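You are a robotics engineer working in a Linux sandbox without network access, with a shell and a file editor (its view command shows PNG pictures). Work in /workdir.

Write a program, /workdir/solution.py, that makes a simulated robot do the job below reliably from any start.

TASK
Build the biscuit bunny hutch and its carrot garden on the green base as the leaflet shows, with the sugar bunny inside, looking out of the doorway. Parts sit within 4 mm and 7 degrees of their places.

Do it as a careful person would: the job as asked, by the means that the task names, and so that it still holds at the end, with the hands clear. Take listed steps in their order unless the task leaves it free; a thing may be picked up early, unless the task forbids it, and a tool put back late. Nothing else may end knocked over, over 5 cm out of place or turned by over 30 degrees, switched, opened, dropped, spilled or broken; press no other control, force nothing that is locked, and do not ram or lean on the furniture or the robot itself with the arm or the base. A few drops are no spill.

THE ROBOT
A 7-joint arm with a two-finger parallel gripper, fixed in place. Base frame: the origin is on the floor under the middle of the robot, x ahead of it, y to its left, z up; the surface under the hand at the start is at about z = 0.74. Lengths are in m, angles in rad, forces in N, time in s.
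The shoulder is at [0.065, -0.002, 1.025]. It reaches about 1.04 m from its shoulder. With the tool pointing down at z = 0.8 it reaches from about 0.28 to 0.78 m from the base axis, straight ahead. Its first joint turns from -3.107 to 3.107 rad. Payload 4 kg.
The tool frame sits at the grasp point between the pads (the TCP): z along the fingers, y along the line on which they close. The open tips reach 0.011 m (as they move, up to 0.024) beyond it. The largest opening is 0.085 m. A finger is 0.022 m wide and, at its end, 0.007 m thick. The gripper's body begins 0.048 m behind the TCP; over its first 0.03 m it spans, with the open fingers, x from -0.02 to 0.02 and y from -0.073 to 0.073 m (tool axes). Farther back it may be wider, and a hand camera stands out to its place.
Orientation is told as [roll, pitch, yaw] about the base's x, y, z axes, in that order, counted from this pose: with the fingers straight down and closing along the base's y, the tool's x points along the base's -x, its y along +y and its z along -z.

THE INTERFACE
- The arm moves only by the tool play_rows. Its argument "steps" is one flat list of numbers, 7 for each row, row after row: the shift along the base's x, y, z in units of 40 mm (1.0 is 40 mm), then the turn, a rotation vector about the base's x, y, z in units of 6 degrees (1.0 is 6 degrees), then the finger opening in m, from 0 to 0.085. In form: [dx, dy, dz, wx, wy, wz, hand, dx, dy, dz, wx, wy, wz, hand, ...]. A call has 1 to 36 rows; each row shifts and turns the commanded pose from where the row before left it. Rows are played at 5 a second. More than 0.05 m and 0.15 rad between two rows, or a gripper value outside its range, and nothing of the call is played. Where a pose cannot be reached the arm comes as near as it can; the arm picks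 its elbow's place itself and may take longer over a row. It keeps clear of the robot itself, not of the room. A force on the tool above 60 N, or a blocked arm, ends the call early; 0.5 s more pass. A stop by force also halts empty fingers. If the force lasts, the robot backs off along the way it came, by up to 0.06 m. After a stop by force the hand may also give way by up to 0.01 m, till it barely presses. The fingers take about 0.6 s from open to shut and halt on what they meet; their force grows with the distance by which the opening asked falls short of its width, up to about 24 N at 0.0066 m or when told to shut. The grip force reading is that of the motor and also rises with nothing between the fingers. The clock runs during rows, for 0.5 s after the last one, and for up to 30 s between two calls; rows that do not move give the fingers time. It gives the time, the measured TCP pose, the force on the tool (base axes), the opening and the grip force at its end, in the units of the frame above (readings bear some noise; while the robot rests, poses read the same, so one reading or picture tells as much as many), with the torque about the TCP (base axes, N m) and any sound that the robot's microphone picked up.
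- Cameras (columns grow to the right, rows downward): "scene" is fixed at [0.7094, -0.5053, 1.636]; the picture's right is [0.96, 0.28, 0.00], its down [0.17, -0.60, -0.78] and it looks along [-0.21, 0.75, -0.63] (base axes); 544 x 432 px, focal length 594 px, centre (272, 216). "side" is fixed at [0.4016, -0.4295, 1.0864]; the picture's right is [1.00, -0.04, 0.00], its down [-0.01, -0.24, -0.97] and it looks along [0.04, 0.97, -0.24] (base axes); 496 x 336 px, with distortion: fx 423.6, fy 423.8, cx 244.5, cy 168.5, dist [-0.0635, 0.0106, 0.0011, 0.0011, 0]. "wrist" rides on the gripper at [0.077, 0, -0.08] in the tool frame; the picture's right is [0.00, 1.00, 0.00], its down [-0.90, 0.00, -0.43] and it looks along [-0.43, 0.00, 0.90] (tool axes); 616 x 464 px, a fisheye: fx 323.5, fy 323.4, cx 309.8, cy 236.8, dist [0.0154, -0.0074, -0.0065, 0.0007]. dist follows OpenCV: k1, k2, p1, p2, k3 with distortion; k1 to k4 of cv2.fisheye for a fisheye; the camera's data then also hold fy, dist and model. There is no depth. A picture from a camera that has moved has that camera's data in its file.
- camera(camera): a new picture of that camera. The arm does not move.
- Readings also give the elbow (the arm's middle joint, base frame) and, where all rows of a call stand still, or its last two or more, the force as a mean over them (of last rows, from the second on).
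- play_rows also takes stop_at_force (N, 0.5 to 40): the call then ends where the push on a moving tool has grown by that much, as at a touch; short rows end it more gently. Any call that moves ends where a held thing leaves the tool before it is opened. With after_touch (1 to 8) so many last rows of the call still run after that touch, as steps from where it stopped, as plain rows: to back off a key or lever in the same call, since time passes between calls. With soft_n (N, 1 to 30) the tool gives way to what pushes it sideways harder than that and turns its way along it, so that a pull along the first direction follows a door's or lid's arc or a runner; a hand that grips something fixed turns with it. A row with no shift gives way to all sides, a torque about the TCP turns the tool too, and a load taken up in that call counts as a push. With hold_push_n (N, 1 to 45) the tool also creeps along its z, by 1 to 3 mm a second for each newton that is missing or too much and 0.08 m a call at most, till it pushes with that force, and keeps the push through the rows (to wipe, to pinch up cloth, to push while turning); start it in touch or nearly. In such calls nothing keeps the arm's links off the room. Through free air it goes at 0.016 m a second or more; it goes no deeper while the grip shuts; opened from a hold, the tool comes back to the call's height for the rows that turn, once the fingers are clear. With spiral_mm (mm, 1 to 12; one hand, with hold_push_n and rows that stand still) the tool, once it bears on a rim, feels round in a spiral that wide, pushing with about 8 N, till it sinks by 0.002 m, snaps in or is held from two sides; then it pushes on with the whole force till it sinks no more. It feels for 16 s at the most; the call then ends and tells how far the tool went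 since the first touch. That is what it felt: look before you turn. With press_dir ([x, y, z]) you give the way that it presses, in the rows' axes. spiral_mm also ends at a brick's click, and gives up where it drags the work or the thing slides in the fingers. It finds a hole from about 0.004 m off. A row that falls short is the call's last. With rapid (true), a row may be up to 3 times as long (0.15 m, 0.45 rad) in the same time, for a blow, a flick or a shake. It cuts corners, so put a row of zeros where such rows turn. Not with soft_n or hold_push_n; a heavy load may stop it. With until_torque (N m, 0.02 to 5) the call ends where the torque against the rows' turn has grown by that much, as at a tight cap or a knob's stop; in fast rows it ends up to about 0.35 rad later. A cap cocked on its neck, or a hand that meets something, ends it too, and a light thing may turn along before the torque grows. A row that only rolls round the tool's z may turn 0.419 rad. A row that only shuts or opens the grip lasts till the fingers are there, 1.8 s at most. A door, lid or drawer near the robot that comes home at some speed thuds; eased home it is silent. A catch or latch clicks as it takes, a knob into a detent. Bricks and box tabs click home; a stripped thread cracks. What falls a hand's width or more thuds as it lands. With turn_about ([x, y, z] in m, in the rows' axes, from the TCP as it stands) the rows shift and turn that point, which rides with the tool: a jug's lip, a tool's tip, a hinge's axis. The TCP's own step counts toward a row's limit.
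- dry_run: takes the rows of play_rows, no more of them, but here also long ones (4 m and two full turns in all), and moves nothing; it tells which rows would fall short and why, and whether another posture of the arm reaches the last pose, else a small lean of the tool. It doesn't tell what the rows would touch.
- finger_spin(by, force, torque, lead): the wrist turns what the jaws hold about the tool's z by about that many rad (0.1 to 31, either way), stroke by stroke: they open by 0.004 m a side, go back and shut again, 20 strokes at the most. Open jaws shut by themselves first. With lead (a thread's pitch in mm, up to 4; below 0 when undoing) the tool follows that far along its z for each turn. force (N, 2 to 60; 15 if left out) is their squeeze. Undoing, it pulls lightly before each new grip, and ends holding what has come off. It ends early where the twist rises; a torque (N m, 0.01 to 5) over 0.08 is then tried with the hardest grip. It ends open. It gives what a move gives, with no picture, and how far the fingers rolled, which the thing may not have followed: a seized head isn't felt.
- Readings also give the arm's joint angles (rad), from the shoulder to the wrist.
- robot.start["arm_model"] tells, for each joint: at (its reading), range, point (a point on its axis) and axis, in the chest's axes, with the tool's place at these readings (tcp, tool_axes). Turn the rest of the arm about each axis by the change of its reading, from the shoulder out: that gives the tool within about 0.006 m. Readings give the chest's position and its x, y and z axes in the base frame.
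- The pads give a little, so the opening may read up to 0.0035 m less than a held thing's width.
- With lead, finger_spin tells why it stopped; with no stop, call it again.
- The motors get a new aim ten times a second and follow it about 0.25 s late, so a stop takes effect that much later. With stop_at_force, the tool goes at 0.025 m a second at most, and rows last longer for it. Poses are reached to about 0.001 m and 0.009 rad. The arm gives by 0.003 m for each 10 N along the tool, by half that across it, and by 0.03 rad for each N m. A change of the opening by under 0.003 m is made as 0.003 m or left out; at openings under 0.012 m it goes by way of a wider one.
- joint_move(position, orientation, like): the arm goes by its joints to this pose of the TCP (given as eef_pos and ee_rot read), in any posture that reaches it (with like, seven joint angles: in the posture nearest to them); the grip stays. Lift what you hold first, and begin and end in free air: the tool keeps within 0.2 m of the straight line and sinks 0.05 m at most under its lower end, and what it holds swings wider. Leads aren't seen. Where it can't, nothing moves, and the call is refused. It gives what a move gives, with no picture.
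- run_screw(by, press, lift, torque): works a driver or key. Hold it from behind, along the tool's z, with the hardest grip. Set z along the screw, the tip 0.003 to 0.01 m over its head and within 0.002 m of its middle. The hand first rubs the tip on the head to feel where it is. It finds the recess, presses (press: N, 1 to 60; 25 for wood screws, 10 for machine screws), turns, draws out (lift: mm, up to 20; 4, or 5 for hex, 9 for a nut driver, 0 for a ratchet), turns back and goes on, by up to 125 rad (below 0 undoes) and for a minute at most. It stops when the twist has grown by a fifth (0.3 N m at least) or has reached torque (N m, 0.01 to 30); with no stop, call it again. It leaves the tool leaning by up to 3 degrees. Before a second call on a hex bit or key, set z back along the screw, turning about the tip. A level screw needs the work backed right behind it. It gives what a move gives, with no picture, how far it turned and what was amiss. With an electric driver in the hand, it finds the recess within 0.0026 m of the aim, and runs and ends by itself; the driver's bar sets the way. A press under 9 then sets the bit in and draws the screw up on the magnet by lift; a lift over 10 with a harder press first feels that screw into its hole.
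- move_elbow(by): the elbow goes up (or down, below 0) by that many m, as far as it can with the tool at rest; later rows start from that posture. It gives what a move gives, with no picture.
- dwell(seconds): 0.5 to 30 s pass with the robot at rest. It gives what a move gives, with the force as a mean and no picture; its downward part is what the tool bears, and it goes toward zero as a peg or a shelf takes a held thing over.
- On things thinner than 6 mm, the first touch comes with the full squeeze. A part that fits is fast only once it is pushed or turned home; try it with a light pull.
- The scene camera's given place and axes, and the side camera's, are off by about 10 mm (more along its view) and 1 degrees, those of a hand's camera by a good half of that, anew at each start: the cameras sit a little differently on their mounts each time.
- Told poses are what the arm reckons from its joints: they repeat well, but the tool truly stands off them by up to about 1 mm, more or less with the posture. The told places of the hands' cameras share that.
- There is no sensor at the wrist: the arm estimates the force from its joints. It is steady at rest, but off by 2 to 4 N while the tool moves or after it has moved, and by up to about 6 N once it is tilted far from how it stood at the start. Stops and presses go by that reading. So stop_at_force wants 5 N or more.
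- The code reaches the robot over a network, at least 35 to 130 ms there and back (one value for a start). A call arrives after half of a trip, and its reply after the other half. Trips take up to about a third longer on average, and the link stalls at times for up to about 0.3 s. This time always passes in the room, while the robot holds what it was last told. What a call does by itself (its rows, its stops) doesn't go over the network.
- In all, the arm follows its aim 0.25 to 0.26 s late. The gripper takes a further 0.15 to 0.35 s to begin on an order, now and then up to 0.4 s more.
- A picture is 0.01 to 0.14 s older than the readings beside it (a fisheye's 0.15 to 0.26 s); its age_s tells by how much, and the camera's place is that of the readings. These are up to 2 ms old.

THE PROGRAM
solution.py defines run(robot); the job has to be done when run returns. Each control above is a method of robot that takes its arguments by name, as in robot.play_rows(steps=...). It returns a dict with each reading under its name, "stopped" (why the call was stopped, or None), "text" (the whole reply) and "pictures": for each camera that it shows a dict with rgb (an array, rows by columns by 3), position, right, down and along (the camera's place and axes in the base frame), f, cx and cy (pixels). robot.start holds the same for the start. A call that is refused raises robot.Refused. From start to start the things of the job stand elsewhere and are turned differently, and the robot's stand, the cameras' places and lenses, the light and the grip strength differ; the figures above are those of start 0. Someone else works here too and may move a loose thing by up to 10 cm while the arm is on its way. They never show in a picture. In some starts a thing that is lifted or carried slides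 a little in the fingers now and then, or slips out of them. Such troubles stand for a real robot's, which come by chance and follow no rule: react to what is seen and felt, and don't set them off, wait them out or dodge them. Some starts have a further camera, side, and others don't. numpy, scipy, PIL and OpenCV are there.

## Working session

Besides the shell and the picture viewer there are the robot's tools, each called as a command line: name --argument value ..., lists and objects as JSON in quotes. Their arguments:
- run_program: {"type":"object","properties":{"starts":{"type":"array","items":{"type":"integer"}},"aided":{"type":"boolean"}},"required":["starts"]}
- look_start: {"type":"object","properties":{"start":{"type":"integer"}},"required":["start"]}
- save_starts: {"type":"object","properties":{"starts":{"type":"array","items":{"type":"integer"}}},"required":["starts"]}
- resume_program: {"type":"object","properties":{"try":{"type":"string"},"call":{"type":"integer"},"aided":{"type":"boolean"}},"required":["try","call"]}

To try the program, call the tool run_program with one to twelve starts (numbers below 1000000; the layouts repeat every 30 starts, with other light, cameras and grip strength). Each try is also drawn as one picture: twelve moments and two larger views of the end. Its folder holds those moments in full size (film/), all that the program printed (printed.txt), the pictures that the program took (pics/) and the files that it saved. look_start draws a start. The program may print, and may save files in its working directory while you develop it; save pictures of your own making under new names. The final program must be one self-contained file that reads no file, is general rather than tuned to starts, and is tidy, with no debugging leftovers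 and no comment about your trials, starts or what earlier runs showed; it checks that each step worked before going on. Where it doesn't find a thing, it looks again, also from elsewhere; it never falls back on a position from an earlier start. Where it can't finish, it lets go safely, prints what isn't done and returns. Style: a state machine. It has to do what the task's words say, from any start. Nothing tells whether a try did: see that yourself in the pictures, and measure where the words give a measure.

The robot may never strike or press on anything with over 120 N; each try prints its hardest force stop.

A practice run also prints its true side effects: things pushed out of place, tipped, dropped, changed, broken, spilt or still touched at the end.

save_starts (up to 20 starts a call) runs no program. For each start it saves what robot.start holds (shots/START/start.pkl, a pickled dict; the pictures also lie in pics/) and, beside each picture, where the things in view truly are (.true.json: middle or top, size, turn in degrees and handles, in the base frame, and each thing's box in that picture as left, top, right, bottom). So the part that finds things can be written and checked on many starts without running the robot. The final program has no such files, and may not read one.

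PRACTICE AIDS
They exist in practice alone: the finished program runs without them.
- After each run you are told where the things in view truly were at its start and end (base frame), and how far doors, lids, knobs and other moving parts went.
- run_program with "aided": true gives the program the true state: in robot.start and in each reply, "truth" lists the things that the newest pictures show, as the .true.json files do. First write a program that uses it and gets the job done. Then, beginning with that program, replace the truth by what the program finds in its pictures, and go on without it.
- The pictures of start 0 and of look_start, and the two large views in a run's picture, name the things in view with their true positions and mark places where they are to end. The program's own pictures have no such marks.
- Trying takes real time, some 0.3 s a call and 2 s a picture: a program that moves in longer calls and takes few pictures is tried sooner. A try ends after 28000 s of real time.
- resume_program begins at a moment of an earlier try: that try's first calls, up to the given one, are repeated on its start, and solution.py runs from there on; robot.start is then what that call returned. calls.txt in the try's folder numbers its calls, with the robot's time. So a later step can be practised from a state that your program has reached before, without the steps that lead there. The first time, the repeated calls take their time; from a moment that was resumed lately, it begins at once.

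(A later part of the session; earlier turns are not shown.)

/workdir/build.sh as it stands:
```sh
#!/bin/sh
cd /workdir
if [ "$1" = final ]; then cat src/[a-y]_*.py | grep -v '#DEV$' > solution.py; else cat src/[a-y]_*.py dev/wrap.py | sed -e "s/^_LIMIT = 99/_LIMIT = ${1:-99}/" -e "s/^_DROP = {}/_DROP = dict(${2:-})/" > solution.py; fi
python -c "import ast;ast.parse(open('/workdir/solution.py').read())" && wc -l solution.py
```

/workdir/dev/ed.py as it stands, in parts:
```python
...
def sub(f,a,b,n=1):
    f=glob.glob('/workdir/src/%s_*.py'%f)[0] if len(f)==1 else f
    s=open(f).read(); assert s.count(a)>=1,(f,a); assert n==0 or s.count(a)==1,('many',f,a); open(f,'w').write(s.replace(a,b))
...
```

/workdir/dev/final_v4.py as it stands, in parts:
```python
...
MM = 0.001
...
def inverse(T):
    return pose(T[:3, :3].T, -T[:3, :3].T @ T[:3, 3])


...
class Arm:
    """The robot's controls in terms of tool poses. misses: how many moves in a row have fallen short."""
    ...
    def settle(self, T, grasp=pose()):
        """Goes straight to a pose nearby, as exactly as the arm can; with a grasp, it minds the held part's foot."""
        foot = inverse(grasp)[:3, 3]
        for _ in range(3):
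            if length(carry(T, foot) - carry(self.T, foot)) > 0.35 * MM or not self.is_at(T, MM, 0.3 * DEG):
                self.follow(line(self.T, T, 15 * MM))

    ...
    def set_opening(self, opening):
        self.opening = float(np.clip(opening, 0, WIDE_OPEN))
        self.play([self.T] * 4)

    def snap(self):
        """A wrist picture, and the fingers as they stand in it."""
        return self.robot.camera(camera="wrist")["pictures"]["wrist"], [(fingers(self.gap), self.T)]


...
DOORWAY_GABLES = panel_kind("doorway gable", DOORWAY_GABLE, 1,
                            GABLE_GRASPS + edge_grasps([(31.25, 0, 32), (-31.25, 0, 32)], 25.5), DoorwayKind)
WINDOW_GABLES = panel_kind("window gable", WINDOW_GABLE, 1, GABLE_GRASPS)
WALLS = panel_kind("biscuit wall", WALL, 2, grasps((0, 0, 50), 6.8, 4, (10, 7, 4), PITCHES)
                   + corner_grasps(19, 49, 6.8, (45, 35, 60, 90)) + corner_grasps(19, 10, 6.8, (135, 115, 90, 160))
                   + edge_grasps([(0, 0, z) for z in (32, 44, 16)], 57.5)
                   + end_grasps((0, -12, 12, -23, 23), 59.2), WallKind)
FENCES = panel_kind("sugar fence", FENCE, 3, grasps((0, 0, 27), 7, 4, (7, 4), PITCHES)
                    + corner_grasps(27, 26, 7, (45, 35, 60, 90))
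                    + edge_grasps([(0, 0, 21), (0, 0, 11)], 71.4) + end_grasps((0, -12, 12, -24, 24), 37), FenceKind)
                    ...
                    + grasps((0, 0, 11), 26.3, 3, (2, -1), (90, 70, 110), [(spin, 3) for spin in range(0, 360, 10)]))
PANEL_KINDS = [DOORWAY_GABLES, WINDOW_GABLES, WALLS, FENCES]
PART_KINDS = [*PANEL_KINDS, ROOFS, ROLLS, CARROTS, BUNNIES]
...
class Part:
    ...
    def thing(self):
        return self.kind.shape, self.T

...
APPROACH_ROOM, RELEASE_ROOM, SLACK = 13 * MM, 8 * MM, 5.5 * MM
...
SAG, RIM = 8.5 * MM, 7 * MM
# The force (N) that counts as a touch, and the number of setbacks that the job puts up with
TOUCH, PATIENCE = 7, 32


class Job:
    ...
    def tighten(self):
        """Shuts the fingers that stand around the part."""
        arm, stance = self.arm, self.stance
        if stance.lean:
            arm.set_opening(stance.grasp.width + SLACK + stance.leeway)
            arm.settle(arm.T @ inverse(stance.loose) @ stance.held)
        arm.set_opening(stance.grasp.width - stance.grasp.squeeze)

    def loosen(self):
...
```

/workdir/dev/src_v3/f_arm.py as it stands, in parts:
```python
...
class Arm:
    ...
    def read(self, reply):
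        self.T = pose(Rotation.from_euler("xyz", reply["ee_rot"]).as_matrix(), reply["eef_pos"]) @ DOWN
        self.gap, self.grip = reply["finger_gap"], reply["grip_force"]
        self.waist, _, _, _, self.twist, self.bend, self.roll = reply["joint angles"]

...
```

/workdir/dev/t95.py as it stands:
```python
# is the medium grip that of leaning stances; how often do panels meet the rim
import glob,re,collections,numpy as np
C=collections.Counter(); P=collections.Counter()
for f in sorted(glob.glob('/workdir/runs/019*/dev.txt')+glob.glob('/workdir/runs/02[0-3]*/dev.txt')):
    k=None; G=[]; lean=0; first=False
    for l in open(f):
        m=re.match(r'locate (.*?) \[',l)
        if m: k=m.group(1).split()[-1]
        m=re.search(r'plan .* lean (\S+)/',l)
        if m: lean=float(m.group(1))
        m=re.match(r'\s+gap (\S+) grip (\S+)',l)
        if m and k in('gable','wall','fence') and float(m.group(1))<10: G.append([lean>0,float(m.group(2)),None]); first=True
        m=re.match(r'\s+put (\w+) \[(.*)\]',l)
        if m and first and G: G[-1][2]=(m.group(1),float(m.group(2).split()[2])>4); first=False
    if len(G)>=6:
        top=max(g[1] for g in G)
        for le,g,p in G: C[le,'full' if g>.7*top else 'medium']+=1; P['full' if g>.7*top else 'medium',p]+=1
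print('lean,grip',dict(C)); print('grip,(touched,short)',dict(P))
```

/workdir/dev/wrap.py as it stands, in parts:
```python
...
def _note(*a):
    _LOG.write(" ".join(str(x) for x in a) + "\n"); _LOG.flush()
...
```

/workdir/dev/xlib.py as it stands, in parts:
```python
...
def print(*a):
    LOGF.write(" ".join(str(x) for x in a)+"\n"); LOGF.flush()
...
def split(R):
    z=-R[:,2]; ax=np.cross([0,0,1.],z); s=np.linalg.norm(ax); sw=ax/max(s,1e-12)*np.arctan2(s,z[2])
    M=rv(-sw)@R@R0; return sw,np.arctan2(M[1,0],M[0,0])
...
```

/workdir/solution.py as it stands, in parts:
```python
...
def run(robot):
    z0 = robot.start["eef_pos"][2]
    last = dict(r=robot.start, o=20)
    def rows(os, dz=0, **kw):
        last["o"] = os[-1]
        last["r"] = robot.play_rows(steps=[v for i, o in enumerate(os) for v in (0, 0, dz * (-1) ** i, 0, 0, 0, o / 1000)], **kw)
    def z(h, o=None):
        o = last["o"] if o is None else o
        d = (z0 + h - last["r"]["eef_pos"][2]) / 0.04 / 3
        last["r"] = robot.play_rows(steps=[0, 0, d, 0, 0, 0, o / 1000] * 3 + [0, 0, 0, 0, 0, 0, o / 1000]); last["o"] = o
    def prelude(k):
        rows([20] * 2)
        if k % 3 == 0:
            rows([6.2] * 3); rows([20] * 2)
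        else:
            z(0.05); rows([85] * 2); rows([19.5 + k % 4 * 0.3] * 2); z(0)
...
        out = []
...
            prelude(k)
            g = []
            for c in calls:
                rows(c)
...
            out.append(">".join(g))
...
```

resume_program --try "040_start356" --call 372

```text
start 356: the program ran to its end; ended at 1854 s after 636 calls; force stops 0; side effects: bh front broken; bh fence is still touched; picture: runs/052_start356/film.png
truly, at the start (base frame, m): garden base middle [0.478, 0.496, 0.748], turned -49.0 degrees; window gable middle [0.327, 0.683, 0.792], turned -74.0 degrees; doorway gable middle [0.279, 0.669, 0.792], turned -74.0 degrees; biscuit wall middle [0.23, 0.656, 0.774], turned -74.0 degrees; biscuit wall middle [0.182, 0.643, 0.774], turned -74.0 degrees; sugar fence middle [0.65, 0.36, 0.763], turned -46.0 degrees; sugar fence middle [0.622, 0.334, 0.763], turned -46.0 degrees; sugar fence middle [0.595, 0.307, 0.763], turned -46.0 degrees; marzipan carrot middle [0.607, 0.146, 0.763], turned -126.0 degrees; marzipan carrot middle [0.641, 0.189, 0.763], turned 44.0 degrees; marzipan carrot middle [0.41, 0.317, 0.768], turned -38.0 degrees; marzipan carrot middle [0.452, 0.245, 0.763], turned 164.0 degrees; biscuit roof middle [0.153, 0.529, 0.752], turned -130.0 degrees; biscuit roof middle [0.356, 0.385, 0.757], turned 47.0 degrees; wafer roll middle [0.264, 0.458, 0.751], turned 132.0 degrees; sugar bunny middle [0.712, 0.216, 0.765], turned 81.0 degrees
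truly, at the end (base frame, m): garden base middle [0.478, 0.496, 0.748], turned -49.0 degrees; doorway gable middle [0.411, 0.517, 0.792], turned -49.0 degrees; biscuit wall middle [0.464, 0.512, 0.774], turned -139.0 degrees; biscuit wall middle [0.414, 0.571, 0.774], turned -139.0 degrees; sugar fence middle [0.65, 0.36, 0.763], turned -46.0 degrees; sugar fence middle [0.623, 0.334, 0.763], turned -46.0 degrees; sugar fence middle [0.595, 0.308, 0.763], turned -46.0 degrees; marzipan carrot middle [0.491, 0.453, 0.767], turned 54.0 degrees; marzipan carrot middle [0.519, 0.478, 0.767], turned -150.0 degrees; marzipan carrot middle [0.516, 0.423, 0.767], turned 7.0 degrees; marzipan carrot middle [0.545, 0.447, 0.767], turned 165.0 degrees; biscuit roof middle [0.418, 0.563, 0.835], turned 130.0 degrees; biscuit roof middle [0.458, 0.517, 0.835], turned 130.0 degrees; wafer roll middle [0.438, 0.54, 0.849], turned 130.0 degrees; garden holder middle [0.589, 0.302, 0.747], turned -46.0 degrees; pink icing bottle middle [0.718, 0.131, 0.787], turned -45.0 degrees
[16 13 10  7  4] 2.4s 13 8 14 10 9 7 10 7 14 11 9 10 10 11 8 9 10 37 10 7
[15.5 12.4  9.3  6.2  3.1] 2.3s 17 18 14 39 36 16 39 16 15 36 38 12 38 35 35 15 13 35 14 13
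[16.4 13.2 10.   6.8  3.6] 2.5s 38 14 14 12 13 11 39 38 12 11 14 14 10 38 14 13 14 14 11 38
[8. 7. 6. 5. 4.] 4.8s 38 8 11 36 8 10 37 9 12 36 10 35 34 37 35 11 8 37 14 10
[7. 6. 5. 4. 3.] 5.6s 38 38 39 40 17 38 14 37 34 14 39 16 37 37 36 14 39 38 40 37
[12  8  4] 2.6s 12 13 13 11 14 10 8 10 9 9 11 38 38 14 9 11 11 11 13 8
```

```bash
cd /workdir && echo "052: full squeezes: ramp [16,13,10,7,4] 1/20; [12,8,4] 2/20; ramps ending 3.6: 5/20, 3.1: 9/20; 1 mm steps worse" >> dev/notes_grip.txt && python - <<'E'
s=open('solution.py').read()
i=s.index('    P = [[16')
s=s[:i]+'''    R = [16, 13, 10, 7, 4, 4, 4, 4]
    P = [[R], [R[1:]], [R[3:]], [[16, 12, 8, 4, 4, 4, 4]], [[16, 13, 10, 7, 3.7, 3.7, 3.7, 3.7]], [[16, 13, 10, 7, 3, 3, 3, 3]],
         [[4] * 4], [R, [12] * 3, [3] * 4], [R, [2.5] * 4], [R, [20] * 3, [3] * 4]]
    for calls in P:
        out = []
        for k in range(21):
            prelude(k)
            g = []
            for c in calls:
                rows(c)
                if c[-1] < 6: g.append("%.0f" % last["r"]["grip_force"])
            out.append(">".join(g))
        print([sorted(set(c), reverse=True) for c in calls], " ".join(out))
'''
open('solution.py','w').write(s)
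E
```

```text
(no output)
```

resume_program --try "040_start356" --call 372

```text
start 356: the program ran to its end; ended at 2733 s after 1225 calls; force stops 0; side effects: bh front broken; bh fence is still touched; picture: runs/053_start356/film.png
truly, at the start (base frame, m): garden base middle [0.478, 0.496, 0.748], turned -49.0 degrees; window gable middle [0.327, 0.683, 0.792], turned -74.0 degrees; doorway gable middle [0.279, 0.669, 0.792], turned -74.0 degrees; biscuit wall middle [0.23, 0.656, 0.774], turned -74.0 degrees; biscuit wall middle [0.182, 0.643, 0.774], turned -74.0 degrees; sugar fence middle [0.65, 0.36, 0.763], turned -46.0 degrees; sugar fence middle [0.622, 0.334, 0.763], turned -46.0 degrees; sugar fence middle [0.595, 0.307, 0.763], turned -46.0 degrees; marzipan carrot middle [0.607, 0.146, 0.763], turned -126.0 degrees; marzipan carrot middle [0.641, 0.189, 0.763], turned 44.0 degrees; marzipan carrot middle [0.41, 0.317, 0.768], turned -38.0 degrees; marzipan carrot middle [0.452, 0.245, 0.763], turned 164.0 degrees; biscuit roof middle [0.153, 0.529, 0.752], turned -130.0 degrees; biscuit roof middle [0.356, 0.385, 0.757], turned 47.0 degrees; wafer roll middle [0.264, 0.458, 0.751], turned 132.0 degrees; sugar bunny middle [0.712, 0.216, 0.765], turned 81.0 degrees
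truly, at the end (base frame, m): garden base middle [0.478, 0.496, 0.748], turned -49.0 degrees; doorway gable middle [0.411, 0.517, 0.792], turned -49.0 degrees; biscuit wall middle [0.464, 0.512, 0.774], turned -139.0 degrees; biscuit wall middle [0.414, 0.571, 0.774], turned -139.0 degrees; sugar fence middle [0.65, 0.36, 0.763], turned -46.0 degrees; sugar fence middle [0.623, 0.334, 0.763], turned -46.0 degrees; sugar fence middle [0.594, 0.308, 0.763], turned -47.0 degrees; marzipan carrot middle [0.491, 0.453, 0.767], turned 54.0 degrees; marzipan carrot middle [0.519, 0.478, 0.767], turned -150.0 degrees; marzipan carrot middle [0.516, 0.423, 0.767], turned 7.0 degrees; marzipan carrot middle [0.545, 0.447, 0.767], turned 165.0 degrees; biscuit roof middle [0.418, 0.563, 0.835], turned 130.0 degrees; biscuit roof middle [0.458, 0.517, 0.835], turned 130.0 degrees; wafer roll middle [0.438, 0.54, 0.849], turned 130.0 degrees; garden holder middle [0.589, 0.302, 0.747], turned -46.0 degrees; pink icing bottle middle [0.718, 0.131, 0.787], turned -45.0 degrees
[[16, 13, 10, 7, 4]] 13 8 14 10 9 7 10 7 14 11 9 10 10 11 8 9 10 37 10 7 13
[[13, 10, 7, 4]] 11 10 12 11 14 8 10 31 10 11 13 38 12 10 13 11 9 7 8 9 9
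[[7, 4]] 36 36 8 37 36 14 11 12 33 14 9 36 12 12 35 14 36 33 13 8 36
[[16, 12, 8, 4]] 11 10 12 10 32 13 8 13 8 8 11 11 10 12 12 10 11 14 11 13 13
[[16, 13, 10, 7, 3.7]] 11 38 12 11 10 38 14 12 10 10 38 12 38 37 38 13 38 14 12 38 38
[[16, 13, 10, 7, 3]] 14 40 14 39 39 13 39 15 17 39 17 13 38 16 15 39 39 14 39 39 17
[[4]] 11 8 8 10 7 11 10 8 13 11 9 8 9 10 12 10 11 8 10 39 10
[[16, 13, 10, 7, 4], [12], [3]] 37>18 12>15 14>15 12>15 37>18 9>14 11>15 9>14 12>14 13>16 11>15 10>15 11>15 13>15 7>14 10>14 10>14 10>15 12>15 12>15 38>18
[[16, 13, 10, 7, 4], [2.5]] 12>39 13>40 9>38 12>39 13>40 8>38 11>39 14>40 8>38 13>40 38>37 12>39 12>40 8>38 12>39 13>39 8>38 7>37 8>37 8>38 10>39
[[16, 13, 10, 7, 4], [20], [3]] 12>15 14>16 37>18 13>15 8>14 7>14 11>14 14>15 9>14 12>15 10>15 9>14 11>15 12>16 9>14 11>15 8>13 12>15 11>14 37>18 38>18
```

```bash
cd /workdir && cat >> dev/notes_grip.txt <<'E'
053: it is the asked value 4.0 (not the ramp): ~9% full. Then open to 12 and close to 3.0: 42/42 medium (0.38 x strength). 4.0 then 2.5 directly: always full.
PLAN: biscuits: close 4.0 | open 12 | close 3.0 | if grip < ~10 shut fully (weak start, harmless). Verify 4.0 in other starts.
E
python dev/t95.py; python - <<'E'
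s=open('solution.py').read()
i=s.index('    R = [16')
s=s[:i]+'''    for a in (3.8, 3.9, 4.0, 4.1, 4.2, 4.4, 4.8, 5.2, 5.5, 5.8):
        first, second = [], []
        for k in range(16):
            prelude(3 * k + 1)
            rows([a] * 4); first.append(last["r"]["grip_force"])
            rows([12] * 2); rows([3] * 4); second.append(last["r"]["grip_force"])
        f, s = np.array(first), np.array(second)
        print(a, "first full %d, else %s; second full %d, else %s" % ((f > 25).sum(), np.round(np.sort(f[f <= 25])[[0, -1]]) if (f <= 25).any() else "", (s > 25).sum(), np.round(np.sort(s[s <= 25])[[0, -1]]) if (s <= 25).any() else ""))
'''
open('solution.py','w').write(s)
E
```

```text
lean,grip {(False, 'full'): 193, (False, 'medium'): 66, (True, 'full'): 19, (True, 'medium'): 2}
grip,(touched,short) {('full', ('False', False)): 142, ('full', ('True', True)): 31, ('medium', ('True', False)): 6, ('medium', ('False', False)): 42, ('medium', ('True', True)): 8, ('full', ('True', False)): 25, ('full', None): 14, ('medium', None): 10, ('medium', ('False', True)): 2}
```

resume_program --try "040_start356" --call 372

```text
start 356: the program ran to its end; ended at 2645 s after 1280 calls; force stops 0; side effects: bh front broken; bh fence is still touched; picture: runs/054_start356/film.png
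truly, at the start (base frame, m): garden base middle [0.478, 0.496, 0.748], turned -49.0 degrees; window gable middle [0.327, 0.683, 0.792], turned -74.0 degrees; doorway gable middle [0.279, 0.669, 0.792], turned -74.0 degrees; biscuit wall middle [0.23, 0.656, 0.774], turned -74.0 degrees; biscuit wall middle [0.182, 0.643, 0.774], turned -74.0 degrees; sugar fence middle [0.65, 0.36, 0.763], turned -46.0 degrees; sugar fence middle [0.622, 0.334, 0.763], turned -46.0 degrees; sugar fence middle [0.595, 0.307, 0.763], turned -46.0 degrees; marzipan carrot middle [0.607, 0.146, 0.763], turned -126.0 degrees; marzipan carrot middle [0.641, 0.189, 0.763], turned 44.0 degrees; marzipan carrot middle [0.41, 0.317, 0.768], turned -38.0 degrees; marzipan carrot middle [0.452, 0.245, 0.763], turned 164.0 degrees; biscuit roof middle [0.153, 0.529, 0.752], turned -130.0 degrees; biscuit roof middle [0.356, 0.385, 0.757], turned 47.0 degrees; wafer roll middle [0.264, 0.458, 0.751], turned 132.0 degrees; sugar bunny middle [0.712, 0.216, 0.765], turned 81.0 degrees
truly, at the end (base frame, m): garden base middle [0.478, 0.496, 0.748], turned -49.0 degrees; doorway gable middle [0.411, 0.517, 0.792], turned -49.0 degrees; biscuit wall middle [0.464, 0.512, 0.774], turned -139.0 degrees; biscuit wall middle [0.414, 0.571, 0.774], turned -139.0 degrees; sugar fence middle [0.65, 0.36, 0.763], turned -46.0 degrees; sugar fence middle [0.623, 0.334, 0.763], turned -46.0 degrees; sugar fence middle [0.595, 0.308, 0.763], turned -46.0 degrees; marzipan carrot middle [0.491, 0.453, 0.767], turned 54.0 degrees; marzipan carrot middle [0.519, 0.478, 0.767], turned -150.0 degrees; marzipan carrot middle [0.516, 0.423, 0.767], turned 7.0 degrees; marzipan carrot middle [0.545, 0.447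, 0.767], turned 165.0 degrees; biscuit roof middle [0.418, 0.563, 0.835], turned 130.0 degrees; biscuit roof middle [0.458, 0.517, 0.835], turned 130.0 degrees; wafer roll middle [0.438, 0.54, 0.849], turned 130.0 degrees; garden holder middle [0.589, 0.302, 0.747], turned -46.0 degrees; pink icing bottle middle [0.718, 0.131, 0.787], turned -45.0 degrees
3.8 first full 3, else [ 8. 14.]; second full 0, else [14. 18.]
3.9 first full 1, else [ 8. 14.]; second full 0, else [14. 18.]
4.0 first full 1, else [ 7. 14.]; second full 0, else [13. 18.]
4.1 first full 2, else [ 8. 14.]; second full 0, else [13. 18.]
4.2 first full 4, else [ 8. 14.]; second full 0, else [14. 19.]
4.4 first full 1, else [ 6. 12.]; second full 0, else [13. 18.]
4.8 first full 0, else [ 6. 10.]; second full 3, else [13. 15.]
5.2 first full 4, else [5. 9.]; second full 7, else [13. 18.]
5.5 first full 4, else [4. 7.]; second full 9, else [13. 18.]
5.8 first full 2, else [3. 7.]; second full 9, else [13. 18.]
```

```bash
cd /workdir && cp -r src dev/src_v4 && cat dev/ed.py && cat >> dev/notes_grip.txt <<'E'
054: first touch 3.8-4.4: 12/96 full; second closing (via 12) to 3.0: 0/96 full. Implementing as v5 (Arm.pinch); v4 source saved in dev/src_v4, dev/final_v4.py
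E
python - <<'E'
exec(open('/workdir/dev/ed.py').read())
sub('f','''    def snap(self):''','''    def pinch(self):
        """Shuts the fingers gently on a thin thing.

        The first touch tends to come with the full squeeze if the opening asked is small, so the hold follows it.
        """
        for opening in (4.1, 12, 3):
            self.set_opening(opening * MM)
            _note("     pinch %.1f gap %.1f grip %.1f" % (opening, self.gap / MM, self.grip))  #DEV

    def snap(self):''')
sub('g','''PANEL_KINDS = [DOORWAY_GABLES, WINDOW_GABLES, WALLS, FENCES]''','''BISCUIT_PANELS = [DOORWAY_GABLES, WINDOW_GABLES, WALLS]
PANEL_KINDS = [*BISCUIT_PANELS, FENCES]''')
sub('i','''        """Shuts the fingers that stand around the part."""
        arm, stance = self.arm, self.stance
        if stance.lean:
            arm.set_opening(stance.grasp.width + SLACK + stance.leeway)
            arm.settle(arm.T @ inverse(stance.loose) @ stance.held)
        arm.set_opening(stance.grasp.width - stance.grasp.squeeze)
''','''        """Shuts the fingers that stand around the part; on a biscuit's faces, no harder than it takes."""
        arm, stance, grasp, kind = self.arm, self.stance, self.stance.grasp, self.part.kind
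        if stance.lean:
            arm.set_opening(grasp.width + SLACK + stance.leeway)
            arm.settle(arm.T @ inverse(stance.loose) @ stance.held)
        is_frail = kind in BISCUIT_PANELS and grasp.width < THIN
        if is_frail:
            arm.pinch()
        if not is_frail or arm.grip < FIRM:
            arm.set_opening(grasp.width - grasp.squeeze)
        if is_frail and arm.grip > 2 and arm.gap < grasp.width - DENT:
            print(f"The fingers have dented the {kind.name}; it may be spoilt.")
''')
sub('i','''# The force (N) that counts as a touch, and the number of setbacks that the job puts up with
TOUCH, PATIENCE = 7, 32
''','''# The width under which a part counts as thin, and the loss of width that counts as a dent
THIN, DENT = 8 * MM, 2 * MM
# The force (N) that counts as a touch, the least grip (N) that bears it, and the setbacks that the job puts up with
TOUCH, FIRM, PATIENCE = 7, 9, 32
''')
E
./build.sh 5
```

```text
import glob
def sub(f,a,b,n=1):
    f=glob.glob('/workdir/src/%s_*.py'%f)[0] if len(f)==1 else f
    s=open(f).read(); assert s.count(a)>=1,(f,a); assert n==0 or s.count(a)==1,('many',f,a); open(f,'w').write(s.replace(a,b))
def between(f,a,b,new):
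    f=glob.glob('/workdir/src/%s_*.py'%f)[0] if len(f)==1 else f
    s=open(f).read(); i=s.index(a); j=s.index(b,i+1) if b else len(s); open(f,'w').write(s[:i]+new+s[j:])
2590 solution.py
```

run_program --starts '[356,121,254,233,250,248,7,259]' --aided true

```text
start 356: the program ran to its end; ended at 328 s after 182 calls; force stops 0; side effects: none; picture: runs/055_start356/film.png
truly, at the start (base frame, m): garden base middle [0.478, 0.496, 0.748], turned -49.0 degrees; window gable middle [0.327, 0.683, 0.792], turned -74.0 degrees; doorway gable middle [0.279, 0.669, 0.792], turned -74.0 degrees; biscuit wall middle [0.23, 0.656, 0.774], turned -74.0 degrees; biscuit wall middle [0.182, 0.643, 0.774], turned -74.0 degrees; sugar fence middle [0.65, 0.36, 0.763], turned -46.0 degrees; sugar fence middle [0.622, 0.334, 0.763], turned -46.0 degrees; sugar fence middle [0.595, 0.307, 0.763], turned -46.0 degrees; marzipan carrot middle [0.607, 0.146, 0.763], turned -126.0 degrees; marzipan carrot middle [0.641, 0.189, 0.763], turned 44.0 degrees; marzipan carrot middle [0.41, 0.317, 0.768], turned -38.0 degrees; marzipan carrot middle [0.452, 0.245, 0.763], turned 164.0 degrees; biscuit roof middle [0.153, 0.529, 0.752], turned -130.0 degrees; biscuit roof middle [0.356, 0.385, 0.757], turned 47.0 degrees; wafer roll middle [0.264, 0.458, 0.751], turned 132.0 degrees; sugar bunny middle [0.712, 0.216, 0.765], turned 81.0 degrees
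truly, at the end (base frame, m): garden base middle [0.478, 0.496, 0.748], turned -49.0 degrees; window gable middle [0.467, 0.567, 0.792], turned -49.0 degrees; doorway gable middle [0.411, 0.517, 0.792], turned -49.0 degrees; biscuit wall middle [0.465, 0.511, 0.774], turned -139.0 degrees; biscuit wall middle [0.412, 0.57, 0.774], turned -139.0 degrees; sugar fence middle [0.65, 0.36, 0.763], turned -46.0 degrees; sugar fence middle [0.622, 0.334, 0.763], turned -46.0 degrees; sugar fence middle [0.595, 0.307, 0.763], turned -46.0 degrees; marzipan carrot middle [0.607, 0.146, 0.763], turned -126.0 degrees; marzipan carrot middle [0.641, 0.189, 0.763], turned 44.0 degrees; marzipan carrot middle [0.41, 0.317, 0.768], turned -38.0 degrees; marzipan carrot middle [0.452, 0.245, 0.763], turned 164.0 degrees; biscuit roof middle [0.153, 0.529, 0.752], turned -130.0 degrees; biscuit roof middle [0.356, 0.385, 0.757], turned 47.0 degrees; wafer roll middle [0.264, 0.458, 0.751], turned 132.0 degrees; sugar bunny middle [0.435, 0.537, 0.775], turned -48.0 degrees

start 121: the program ran to its end; ended at 322 s after 180 calls; force stops 0; side effects: none; picture: runs/055_start121/film.png
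truly, at the start (base frame, m): garden base middle [0.4, 0.583, 0.748], turned -45.0 degrees; window gable middle [0.227, 0.79, 0.792], turned -38.0 degrees; doorway gable middle [0.196, 0.751, 0.792], turned -38.0 degrees; biscuit wall middle [0.165, 0.712, 0.774], turned -38.0 degrees; biscuit wall middle [0.133, 0.672, 0.774], turned -38.0 degrees; sugar fence middle [0.603, 0.452, 0.763], turned -50.0 degrees; sugar fence middle [0.574, 0.427, 0.763], turned -50.0 degrees; sugar fence middle [0.545, 0.403, 0.763], turned -50.0 degrees; marzipan carrot middle [0.422, 0.269, 0.763], turned 128.0 degrees; marzipan carrot middle [0.384, 0.442, 0.768], turned 1.0 degrees; marzipan carrot middle [0.664, 0.353, 0.763], turned 166.0 degrees; marzipan carrot middle [0.611, 0.298, 0.763], turned 29.0 degrees; biscuit roof middle [0.188, 0.523, 0.757], turned -127.0 degrees; biscuit roof middle [0.283, 0.488, 0.757], turned -45.0 degrees; wafer roll middle [0.292, 0.369, 0.746], turned 59.0 degrees; sugar bunny middle [0.091, 0.625, 0.765], turned 118.0 degrees
truly, at the end (base frame, m): garden base middle [0.4, 0.583, 0.748], turned -45.0 degrees; window gable middle [0.384, 0.651, 0.792], turned -45.0 degrees; doorway gable middle [0.33, 0.6, 0.792], turned 135.0 degrees; biscuit wall middle [0.385, 0.599, 0.774], turned 45.0 degrees; biscuit wall middle [0.33, 0.652, 0.774], turned -135.0 degrees; sugar fence middle [0.603, 0.452, 0.763], turned -50.0 degrees; sugar fence middle [0.574, 0.427, 0.763], turned -50.0 degrees; sugar fence middle [0.545, 0.403, 0.763], turned -50.0 degrees; marzipan carrot middle [0.422, 0.269, 0.763], turned 128.0 degrees; marzipan carrot middle [0.384, 0.442, 0.768], turned 1.0 degrees; marzipan carrot middle [0.664, 0.353, 0.763],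 turned 166.0 degrees; marzipan carrot middle [0.611, 0.298, 0.763], turned 29.0 degrees; biscuit roof middle [0.188, 0.523, 0.757], turned -127.0 degrees; biscuit roof middle [0.283, 0.488, 0.757], turned -45.0 degrees; wafer roll middle [0.292, 0.369, 0.746], turned 59.0 degrees; sugar bunny middle [0.354, 0.622, 0.775], turned -45.0 degrees

start 254: the program ran to its end; ended at 310 s after 169 calls; force stops 0; side effects: none; picture: runs/055_start254/film.png
truly, at the start (base frame, m): garden base middle [0.435, 0.477, 0.748], turned -45.0 degrees; window gable middle [0.258, 0.636, 0.792], turned -44.0 degrees; doorway gable middle [0.223, 0.6, 0.792], turned -44.0 degrees; biscuit wall middle [0.188, 0.565, 0.774], turned -44.0 degrees; biscuit wall middle [0.154, 0.529, 0.774], turned -44.0 degrees; sugar fence middle [0.613, 0.362, 0.763], turned -42.0 degrees; sugar fence middle [0.587, 0.334, 0.763], turned -42.0 degrees; sugar fence middle [0.562, 0.306, 0.763], turned -42.0 degrees; marzipan carrot middle [0.361, 0.243, 0.763], turned -79.0 degrees; marzipan carrot middle [0.464, 0.152, 0.763], turned -127.0 degrees; marzipan carrot middle [0.703, 0.231, 0.763], turned 96.0 degrees; marzipan carrot middle [0.691, 0.278, 0.763], turned 179.0 degrees; biscuit roof middle [0.233, 0.435, 0.757], turned -26.0 degrees; biscuit roof middle [0.318, 0.382, 0.757], turned -45.0 degrees; wafer roll middle [0.407, 0.33, 0.751], turned 133.0 degrees; sugar bunny middle [0.417, 0.216, 0.765], turned -115.0 degrees
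truly, at the end (base frame, m): garden base middle [0.435, 0.477, 0.748], turned -45.0 degrees; window gable middle [0.419, 0.546, 0.792], turned -45.0 degrees; doorway gable middle [0.366, 0.493, 0.792], turned -45.0 degrees; biscuit wall middle [0.42, 0.492, 0.774], turned -135.0 degrees; biscuit wall middle [0.363, 0.548, 0.774], turned -135.0 degrees; sugar fence middle [0.613, 0.362, 0.763], turned -42.0 degrees; sugar fence middle [0.587, 0.334, 0.763], turned -42.0 degrees; sugar fence middle [0.562, 0.306, 0.763], turned -42.0 degrees; marzipan carrot middle [0.361, 0.243, 0.763], turned -79.0 degrees; marzipan carrot middle [0.464, 0.152, 0.763], turned -127.0 degrees; marzipan carrot middle [0.703, 0.231, 0.763], turned 96.0 degrees; marzipan carrot middle [0.691, 0.278, 0.763], turned 179.0 degrees; biscuit roof middle [0.233, 0.435, 0.757], turned -26.0 degrees; biscuit roof middle [0.318, 0.382, 0.757], turned -45.0 degrees; wafer roll middle [0.407, 0.33, 0.751], turned 133.0 degrees; sugar bunny middle [0.388, 0.516, 0.775], turned -43.0 degrees
The fingers have dented the window gable; it may be spoilt.

start 233: the program ran to its end; ended at 459 s after 240 calls; force stops 0; side effects: none; picture: runs/055_start233/film.png
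truly, at the start (base frame, m): garden base middle [0.455, 0.518, 0.748], turned -46.0 degrees; window gable middle [0.292, 0.706, 0.792], turned -54.0 degrees; doorway gable middle [0.252, 0.676, 0.792], turned -54.0 degrees; biscuit wall middle [0.212, 0.646, 0.774], turned -54.0 degrees; biscuit wall middle [0.172, 0.616, 0.774], turned -54.0 degrees; sugar fence middle [0.673, 0.378, 0.763], turned -47.0 degrees; sugar fence middle [0.645, 0.352, 0.763], turned -47.0 degrees; sugar fence middle [0.617, 0.326, 0.763], turned -47.0 degrees; marzipan carrot middle [0.543, 0.378, 0.763], turned -99.0 degrees; marzipan carrot middle [0.603, 0.445, 0.763], turned 19.0 degrees; marzipan carrot middle [0.592, 0.18, 0.763], turned 177.0 degrees; marzipan carrot middle [0.556, 0.214, 0.763], turned 60.0 degrees; biscuit roof middle [0.234, 0.482, 0.757], turned 129.0 degrees; biscuit roof middle [0.336, 0.417, 0.757], turned -50.0 degrees; wafer roll middle [0.379, 0.365, 0.751], turned -50.0 degrees; sugar bunny middle [0.396, 0.3, 0.77], turned -110.0 degrees
truly, at the end (base frame, m): garden base middle [0.455, 0.518, 0.748], turned -46.0 degrees; window gable middle [0.44, 0.588, 0.792], turned -46.0 degrees; doorway gable middle [0.387, 0.536, 0.792], turned 134.0 degrees; biscuit wall middle [0.44, 0.532, 0.774], turned 43.0 degrees; biscuit wall middle [0.387, 0.59, 0.774], turned -136.0 degrees; sugar fence middle [0.673, 0.378, 0.763], turned -47.0 degrees; sugar fence middle [0.645, 0.352, 0.763], turned -47.0 degrees; sugar fence middle [0.617, 0.326, 0.763], turned -47.0 degrees; marzipan carrot middle [0.543, 0.378, 0.763], turned -99.0 degrees; marzipan carrot middle [0.603, 0.445, 0.763], turned 19.0 degrees; marzipan carrot middle [0.592, 0.18, 0.763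], turned 177.0 degrees; marzipan carrot middle [0.556, 0.214, 0.763], turned 60.0 degrees; biscuit roof middle [0.234, 0.482, 0.757], turned 129.0 degrees; biscuit roof middle [0.336, 0.417, 0.757], turned -50.0 degrees; wafer roll middle [0.379, 0.365, 0.751], turned -50.0 degrees; sugar bunny middle [0.41, 0.558, 0.775], turned -46.0 degrees
The fingers have dented the biscuit wall; it may be spoilt.

start 250: the program ran to its end; ended at 297 s after 168 calls; force stops 0; side effects: none; picture: runs/055_start250/film.png
truly, at the start (base frame, m): garden base middle [0.446, 0.463, 0.748], turned -48.0 degrees; window gable middle [0.269, 0.666, 0.792], turned -32.0 degrees; doorway gable middle [0.243, 0.624, 0.792], turned -32.0 degrees; biscuit wall middle [0.216, 0.581, 0.774], turned -32.0 degrees; biscuit wall middle [0.19, 0.539, 0.774], turned -32.0 degrees; sugar fence middle [0.627, 0.327, 0.763], turned -47.0 degrees; sugar fence middle [0.599, 0.301, 0.763], turned -47.0 degrees; sugar fence middle [0.572, 0.275, 0.763], turned -47.0 degrees; marzipan carrot middle [0.412, 0.285, 0.768], turned 37.0 degrees; marzipan carrot middle [0.523, 0.103, 0.763], turned -131.0 degrees; marzipan carrot middle [0.297, 0.286, 0.763], turned 64.0 degrees; marzipan carrot middle [0.43, 0.226, 0.763], turned 161.0 degrees; biscuit roof middle [0.258, 0.442, 0.757], turned -45.0 degrees; biscuit roof middle [0.318, 0.382, 0.757], turned -45.0 degrees; wafer roll middle [0.366, 0.334, 0.751], turned -45.0 degrees; sugar bunny middle [0.406, 0.189, 0.765], turned -113.0 degrees
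truly, at the end (base frame, m): garden base middle [0.445, 0.463, 0.748], turned -48.0 degrees; window gable middle [0.431, 0.532, 0.792], turned -47.0 degrees; doorway gable middle [0.376, 0.482, 0.792], turned -48.0 degrees; biscuit wall middle [0.43, 0.479, 0.774], turned -138.0 degrees; biscuit wall middle [0.378, 0.535, 0.774], turned -138.0 degrees; sugar fence middle [0.627, 0.327, 0.763], turned -47.0 degrees; sugar fence middle [0.599, 0.301, 0.763], turned -47.0 degrees; sugar fence middle [0.572, 0.275, 0.763], turned -47.0 degrees; marzipan carrot middle [0.412, 0.285, 0.768], turned 37.0 degrees; marzipan carrot middle [0.523, 0.103, 0.763], turned -131.0 degrees; marzipan carrot middle [0.297, 0.286, 0.763], turned 64.0 degrees; marzipan carrot middle [0.43, 0.226, 0.763], turned 161.0 degrees; biscuit roof middle [0.258, 0.442, 0.757], turned -45.0 degrees; biscuit roof middle [0.318, 0.382, 0.757], turned -45.0 degrees; wafer roll middle [0.366, 0.334, 0.751], turned -45.0 degrees; sugar bunny middle [0.401, 0.504, 0.775], turned -47.0 degrees

start 248: the program ran to its end; ended at 398 s after 213 calls; force stops 0; side effects: none; picture: runs/055_start248/film.png
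truly, at the start (base frame, m): garden base middle [0.545, 0.23, 0.748], turned -90.0 degrees; window gable middle [0.569, 0.474, 0.792], turned -86.0 degrees; doorway gable middle [0.519, 0.471, 0.792], turned -86.0 degrees; biscuit wall middle [0.469, 0.468, 0.774], turned -86.0 degrees; biscuit wall middle [0.419, 0.465, 0.774], turned -86.0 degrees; sugar fence middle [0.585, 0.0, 0.763], turned -90.0 degrees; sugar fence middle [0.547, 0.0, 0.763], turned -90.0 degrees; sugar fence middle [0.509, 0.0, 0.763], turned -90.0 degrees; marzipan carrot middle [0.388, 0.16, 0.768], turned -117.0 degrees; marzipan carrot middle [0.499, -0.107, 0.763], turned 164.0 degrees; marzipan carrot middle [0.484, 0.081, 0.763], turned 171.0 degrees; marzipan carrot middle [0.355, 0.005, 0.763], turned -16.0 degrees; biscuit roof middle [0.395, 0.337, 0.757], turned -62.0 degrees; biscuit roof middle [0.382, 0.243, 0.757], turned -89.0 degrees; wafer roll middle [0.363, 0.461, 0.746], turned -177.0 degrees; sugar bunny middle [0.699, -0.072, 0.765], turned -76.0 degrees
truly, at the end (base frame, m): garden base middle [0.545, 0.23, 0.748], turned -90.0 degrees; window gable middle [0.582, 0.289, 0.792], turned -90.0 degrees; doorway gable middle [0.508, 0.29, 0.792], turned -90.0 degrees; biscuit wall middle [0.544, 0.251, 0.774], turned 180.0 degrees; biscuit wall middle [0.546, 0.329, 0.774], turned 180.0 degrees; sugar fence middle [0.585, 0.0, 0.763], turned -90.0 degrees; sugar fence middle [0.547, 0.0, 0.763], turned -90.0 degrees; sugar fence middle [0.509, 0.0, 0.763], turned -90.0 degrees; marzipan carrot middle [0.388, 0.16, 0.768], turned -117.0 degrees; marzipan carrot middle [0.499, -0.107, 0.763], turned 164.0 degrees; marzipan carrot middle [0.484, 0.081, 0.763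], turned 171.0 degrees; marzipan carrot middle [0.355, 0.005, 0.763], turned -16.0 degrees; biscuit roof middle [0.395, 0.337, 0.757], turned -62.0 degrees; biscuit roof middle [0.382, 0.243, 0.757], turned -89.0 degrees; wafer roll middle [0.363, 0.461, 0.746], turned -177.0 degrees; sugar bunny middle [0.541, 0.289, 0.775], turned -92.0 degrees

start 7: the program ran to its end; ended at 502 s after 253 calls; force stops 0; side effects: none; picture: runs/055_start7/film.png
truly, at the start (base frame, m): garden base middle [0.416, 0.494, 0.748], turned -46.0 degrees; window gable middle [0.251, 0.668, 0.792], turned -52.0 degrees; doorway gable middle [0.212, 0.637, 0.792], turned -52.0 degrees; biscuit wall middle [0.172, 0.606, 0.774], turned -52.0 degrees; biscuit wall middle [0.133, 0.575, 0.774], turned -52.0 degrees; sugar fence middle [0.623, 0.316, 0.763], turned -46.0 degrees; sugar fence middle [0.595, 0.29, 0.763], turned -46.0 degrees; sugar fence middle [0.568, 0.264, 0.763], turned -46.0 degrees; marzipan carrot middle [0.648, 0.197, 0.763], turned 17.0 degrees; marzipan carrot middle [0.692, 0.202, 0.763], turned -115.0 degrees; marzipan carrot middle [0.619, 0.164, 0.763], turned 73.0 degrees; marzipan carrot middle [0.512, 0.297, 0.763], turned 176.0 degrees; biscuit roof middle [0.249, 0.433, 0.757], turned -44.0 degrees; biscuit roof middle [0.31, 0.374, 0.757], turned -44.0 degrees; wafer roll middle [0.355, 0.311, 0.751], turned -43.0 degrees; sugar bunny middle [0.472, 0.266, 0.758], turned -107.0 degrees
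truly, at the end (base frame, m): garden base middle [0.416, 0.493, 0.748], turned -46.0 degrees; window gable middle [0.401, 0.563, 0.792], turned 134.0 degrees; doorway gable middle [0.347, 0.512, 0.792], turned 134.0 degrees; biscuit wall middle [0.402, 0.508, 0.774], turned -136.0 degrees; biscuit wall middle [0.347, 0.564, 0.774], turned -136.0 degrees; sugar fence middle [0.623, 0.316, 0.763], turned -46.0 degrees; sugar fence middle [0.595, 0.29, 0.763], turned -46.0 degrees; sugar fence middle [0.568, 0.264, 0.763], turned -46.0 degrees; marzipan carrot middle [0.648, 0.197, 0.763], turned 17.0 degrees; marzipan carrot middle [0.692, 0.202, 0.763], turned -115.0 degrees; marzipan carrot middle [0.619, 0.164, 0.763], turned 73.0 degrees; marzipan carrot middle [0.512, 0.297, 0.763], turned 176.0 degrees; biscuit roof middle [0.249, 0.433, 0.757], turned -44.0 degrees; biscuit roof middle [0.31, 0.374, 0.757], turned -44.0 degrees; wafer roll middle [0.355, 0.311, 0.751], turned -43.0 degrees; sugar bunny middle [0.371, 0.533, 0.775], turned -44.0 degrees

start 259: the program ran to its end; ended at 323 s after 179 calls; force stops 0; side effects: none; picture: runs/055_start259/film.png
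truly, at the start (base frame, m): garden base middle [0.364, 0.619, 0.748], turned -45.0 degrees; window gable middle [0.162, 0.749, 0.792], turned -45.0 degrees; doorway gable middle [0.126, 0.713, 0.792], turned -45.0 degrees; biscuit wall middle [0.091, 0.678, 0.774], turned -45.0 degrees; biscuit wall middle [0.056, 0.642, 0.774], turned -45.0 degrees; sugar fence middle [0.555, 0.484, 0.763], turned -45.0 degrees; sugar fence middle [0.528, 0.457, 0.763], turned -45.0 degrees; sugar fence middle [0.501, 0.431, 0.763], turned -45.0 degrees; marzipan carrot middle [0.593, 0.346, 0.763], turned -116.0 degrees; marzipan carrot middle [0.233, 0.43, 0.763], turned 85.0 degrees; marzipan carrot middle [0.343, 0.344, 0.763], turned 85.0 degrees; marzipan carrot middle [0.402, 0.295, 0.763], turned -152.0 degrees; biscuit roof middle [0.194, 0.589, 0.757], turned -46.0 degrees; biscuit roof middle [0.253, 0.528, 0.757], turned -46.0 degrees; wafer roll middle [0.372, 0.478, 0.751], turned 38.0 degrees; sugar bunny middle [0.318, 0.47, 0.77], turned 121.0 degrees
truly, at the end (base frame, m): garden base middle [0.364, 0.619, 0.748], turned -45.0 degrees; window gable middle [0.349, 0.687, 0.792], turned -45.0 degrees; doorway gable middle [0.296, 0.635, 0.792], turned -45.0 degrees; biscuit wall middle [0.349, 0.633, 0.774], turned 45.0 degrees; biscuit wall middle [0.295, 0.689, 0.774], turned -135.0 degrees; sugar fence middle [0.555, 0.484, 0.763], turned -45.0 degrees; sugar fence middle [0.528, 0.457, 0.763], turned -45.0 degrees; sugar fence middle [0.501, 0.431, 0.763], turned -45.0 degrees; marzipan carrot middle [0.593, 0.346, 0.763], turned -116.0 degrees; marzipan carrot middle [0.233, 0.43, 0.763], turned 85.0 degrees; marzipan carrot middle [0.343, 0.344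, 0.763], turned 85.0 degrees; marzipan carrot middle [0.402, 0.295, 0.763], turned -152.0 degrees; biscuit roof middle [0.194, 0.589, 0.757], turned -46.0 degrees; biscuit roof middle [0.253, 0.528, 0.757], turned -46.0 degrees; wafer roll middle [0.372, 0.478, 0.751], turned 38.0 degrees; sugar bunny middle [0.318, 0.658, 0.775], turned -44.0 degrees
```

```bash
cd /workdir && cat > dev/t98.py <<'E'
# pinch readings and puts of the biscuit panels
import glob,re,sys
for f in sorted(glob.glob('/workdir/runs/%s*/dev.txt'%sys.argv[1])):
    out=[];k=None
    for l in open(f):
        m=re.match(r'locate (.*?) \[',l)
        if m: k=m.group(1)
        m=re.match(r'\s+pinch (\S+) gap (\S+) grip (\S+)',l)
        if m and m.group(1)!='12.0': out.append(('\n   %s '%k[:7] if m.group(1)!='3.0' else '')+'%s/%.0f'%(m.group(2),float(m.group(3))))
        m=re.match(r'\s+gap (\S+) grip (\S+)',l)
        if m and k and ('gable' in k or 'wall' in k): out.append('=%s/%.0f'%(m.group(1),float(m.group(2))))
        m=re.match(r'\s+put (\w+) \[(.*)\]',l)
        if m and k and ('gable' in k or 'wall' in k): out.append('%s%s'%(m.group(1)[0],m.group(2).split()[2]))
        if 'SETBACK' in l or 'STOP' in l: out.append('['+l.strip()[:60]+']')
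    print(f.split('/')[-2],' '.join(out))
E
python dev/t98.py 055
```

```text
055_start121 
   window  6.7/8 6.5/16 =6.5/16 F1.2 
   biscuit 5.3/39 4.8/42 =4.8/42 F1.3 
   biscuit 6.0/38 6.0/17 =6.0/17 F0. 
   doorway 6.7/10 6.5/16 =6.5/16 F2.4
055_start233 
   window  6.7/11 6.0/17 =6.0/17 F1.5 
   biscuit 6.7/8 6.7/15 =6.7/15 T1.1 
   biscuit 6.7/13 6.7/16 =6.7/16 [STOP 135 stopped in row 1: the held thing left the tool; the] [SETBACK stopped in row 1: the held thing left the tool; the ] 
   biscuit 4.7/36 4.7/16 =4.7/16 T13.9 T4.8 
   doorway 6.7/9 6.5/17 =6.5/17 F1.5
055_start248 
   window  6.7/4 6.7/7 =6.5/18 F0.6 
   biscuit 6.7/5 6.7/6 =6.7/7 F0.5 
   biscuit 6.7/6 6.7/7 =6.7/6 T8.3 [SETBACK a side wall is off its place] 
   biscuit 6.7/17 6.7/8 =6.7/8 F0.9 
   doorway 6.7/6 6.7/7 =6.5/18 F0.6
055_start250 
   window  6.0/34 5.6/37 =5.6/37 F1. 
   biscuit 6.0/34 5.6/37 =5.6/37 F0.9 
   biscuit 6.0/35 5.6/37 =5.6/37 T1. 
   doorway 5.6/34 5.6/36 =5.6/36 F1.5
055_start254 
   window  4.9/37 4.3/41 =4.3/41 F0.7 
   biscuit 5.2/39 4.9/41 =4.9/41 F1. 
   biscuit 4.9/41 4.9/41 =4.9/41 F0.9 
   biscuit 5.2/38 4.9/41 =4.9/41 F1.1 
   doorway 6.5/12 4.9/40 =4.9/40 F1.
055_start259 
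   window  6.5/19 6.8/9 =6.8/9 F1.4 
   biscuit 6.8/19 6.8/9 =6.8/9 F0.8 
   biscuit 6.8/19 6.8/9 =6.8/9 F0.9 
   doorway 6.8/6 6.5/20 =6.5/20 F2.1
055_start356 
   window  4.8/36 4.8/14 =4.8/14 F0. 
   window  4.8/6 4.8/15 =4.8/15 F2.4 
   biscuit 6.7/9 6.7/14 =6.7/14 F0.3 
   biscuit 6.7/12 6.7/15 =6.7/15 F0.6 
   doorway 6.7/8 6.5/14 =6.5/14 F0.5
055_start7 [SETBACK the fingers have no room] [SETBACK the sugar bunny is not yet in its place] 
   window  6.8/8 6.5/14 =6.5/14 [STOP 109 stopped in row 32: the held thing left the tool; th] [SETBACK stopped in row 32: the held thing left the tool; the] 
   window  6.8/11 6.5/15 =6.5/15 F1.5 
   biscuit 5.6/35 5.6/15 =5.6/15 T1.5 
   biscuit 6.0/36 5.6/16 =5.6/16 T0.4 
   doorway 6.8/11 6.5/16 =6.5/16 F0.6
```

```bash
cd /workdir && cat >> dev/notes_grip.txt <<'E'
055 (aided, partial, 8 starts): first touch at 4.1 full in 18/37 (start dependent; 250, 254 nearly always), but peak only 0.92 x strength; none broke. -> close again only if grip < 9.
E
for s in 7 233; do for f in runs/0[0-4]*_start$s/dev.txt; do echo $f picks $(grep -c '^pick' $f) drops $(grep -c 'STOP.*left' $f); done; done
python - <<'E'
import glob,re,collections
C=collections.Counter()
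for f in sorted(glob.glob('/workdir/runs/019*/dev.txt')+glob.glob('/workdir/runs/02[0-3]*/dev.txt')):
    if 'FORCED' in open(f).read(): continue
    k=None;G=[]
    for l in open(f):
        m=re.match(r'locate (.*?) \[',l)
        if m: k=m.group(1).split()[-1]
        m=re.match(r'\s+gap (\S+) grip (\S+)',l)
        if m: G.append([k,float(m.group(1)),float(m.group(2)),False])
        if 'STOP' in l and 'left' in l and G: G[-1][3]=True
    for k,gap,g,d in G:
        C[('thin firm' if g>19 else 'thin medium') if gap<8 else 'other',d]+=1
print(sorted(C.items()))
E
grep -n -B12 -A8 "STOP" runs/055_start233/dev.txt | cut -c1-130; grep -n -B14 -A10 "off its place" runs/055_start248/dev.txt | cut -c1-130
```

```text
runs/019_start7/dev.txt picks 18 drops 1
runs/037_start7/dev.txt picks 3 drops 1
runs/021_start233/dev.txt picks 17 drops 3
[(('other', False), 119), (('other', True), 4), (('thin firm', False), 78), (('thin firm', True), 2), (('thin medium', False), 28), (('thin medium', True), 1)]
64-choose  [113] t226 cpu59
65-locate biscuit wall [113] t226 cpu59
66-   fit t wall 0.53 0.53 [ 0.2  0.7 -0.4  0.   0.   0.5] err [0. 0. 0.] y-0 t0/0 
67-approach  [116] t232 cpu59
68-   plan 1.2+0.3 to a side wall slant 20/20 lean 4.3/0.0 open 20 roll -2.4/-0.4
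69-   fit t wall 0.51 0.44 [ 0.1  0.1  0.1  0.   0.  -0.1] err [0. 0. 0.] y-0 t0/0 
70-pick  [119] t240 cpu60
71-     pinch 4.1 gap 6.7 grip 13.3
72-     pinch 12.0 gap 12.0 grip 0.0
73-     pinch 3.0 gap 6.7 grip 15.8
74-   gap 6.7 grip 15.8
75-carry_over  [134] t260 cpu60
76:     STOP 135 stopped in row 1: the held thing left the tool; the commanded pose is now the measured one
77-   SETBACK stopped in row 1: the held thing left the tool; the commanded pose is now the measured one
78-recover  [135] t261 cpu60
79-survey  [136] t263 cpu60
80-   base 0.78 19869 [-0.5 -0.4 -0.2  0.   0.   0.1]
81-   stock fix 11112 able:1 able: wall:1 ence:1,1,1 roof:1,1 roll:1 rrot:1,2,1,2 unny: door [0.58, 0.67]
82-   fit  gable 0.52 0.52 [ 0.1 -0.2  0.   0.1 -0.4 -0.1] err [0. 0. 0.] y-1 t0/0 
83-   off the window gable [-1.4  0.4  1.1  0.2]
84-   fit t wall 0.54 0.62 [-0.7 -0.1  0.2  0.1  0.3  0. ] err [0. 0. 0.] y-0 t1/0 
73-   gap 6.7 grip 6.4
74-carry_over  [133] t259 cpu23
75-     held err [-2.  1. -1.] y-0 t0/2
76-   base 0.68 2439 [-0.2  0.2  0.   0.   0.   0.3]
77-put  [136] t271 cpu23
78-     stop stopped in row 10: the force on the tool changed by as much 
79-   put True [-0.1  0.4  8.3]
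80-release  [140] t276 cpu23
81-   fit t wall 0.48 0.48 [ 0.2  0.1  0.3  0.4 -1.4  0.3] err [ 0.  0. -5.] y1 t2/12 
82-check  [144] t282 cpu23
83-inspect  [144] t282 cpu23
84-   base 0.63 6431 [-0.1  0.2 -0.3  0.   0.  -0.2]
85-   examine 0.20 0.40 [  4.9   0.4   7.2   0.4 -13.1   0.2] err [-1.  1.  1.] y0 t13/12
86-   off a side wall [-0.2 -1.8  6.4 13.1]
87:   SETBACK a side wall is off its place
88-choose  [151] t296 cpu25
89-locate biscuit wall [151] t296 cpu25
90-   fit t wall 0.39 0.38 [-0.8  0.  -0.1  0.   0.7  0.2] err [-1.  1.  0.] y0 t12/12 
91-   off a side wall [-0.2 -2.2  6.2 12.4]
92-approach  [158] t318 cpu26
93-   plan 0.2+0.0 to a side wall slant 12/0 lean 0.0/0.0 open 20 roll -0.7/-0.5
94-   fit t wall 0.39 0.45 [ 0.  -0.3  0.  -0.5  0.   0.1] err [-1.  1.  0.] y1 t12/12 
95-pick  [161] t324 cpu26
96-     pinch 4.1 gap 6.7 grip 17.1
97-     pinch 12.0 gap 12.0 grip 0.0
```

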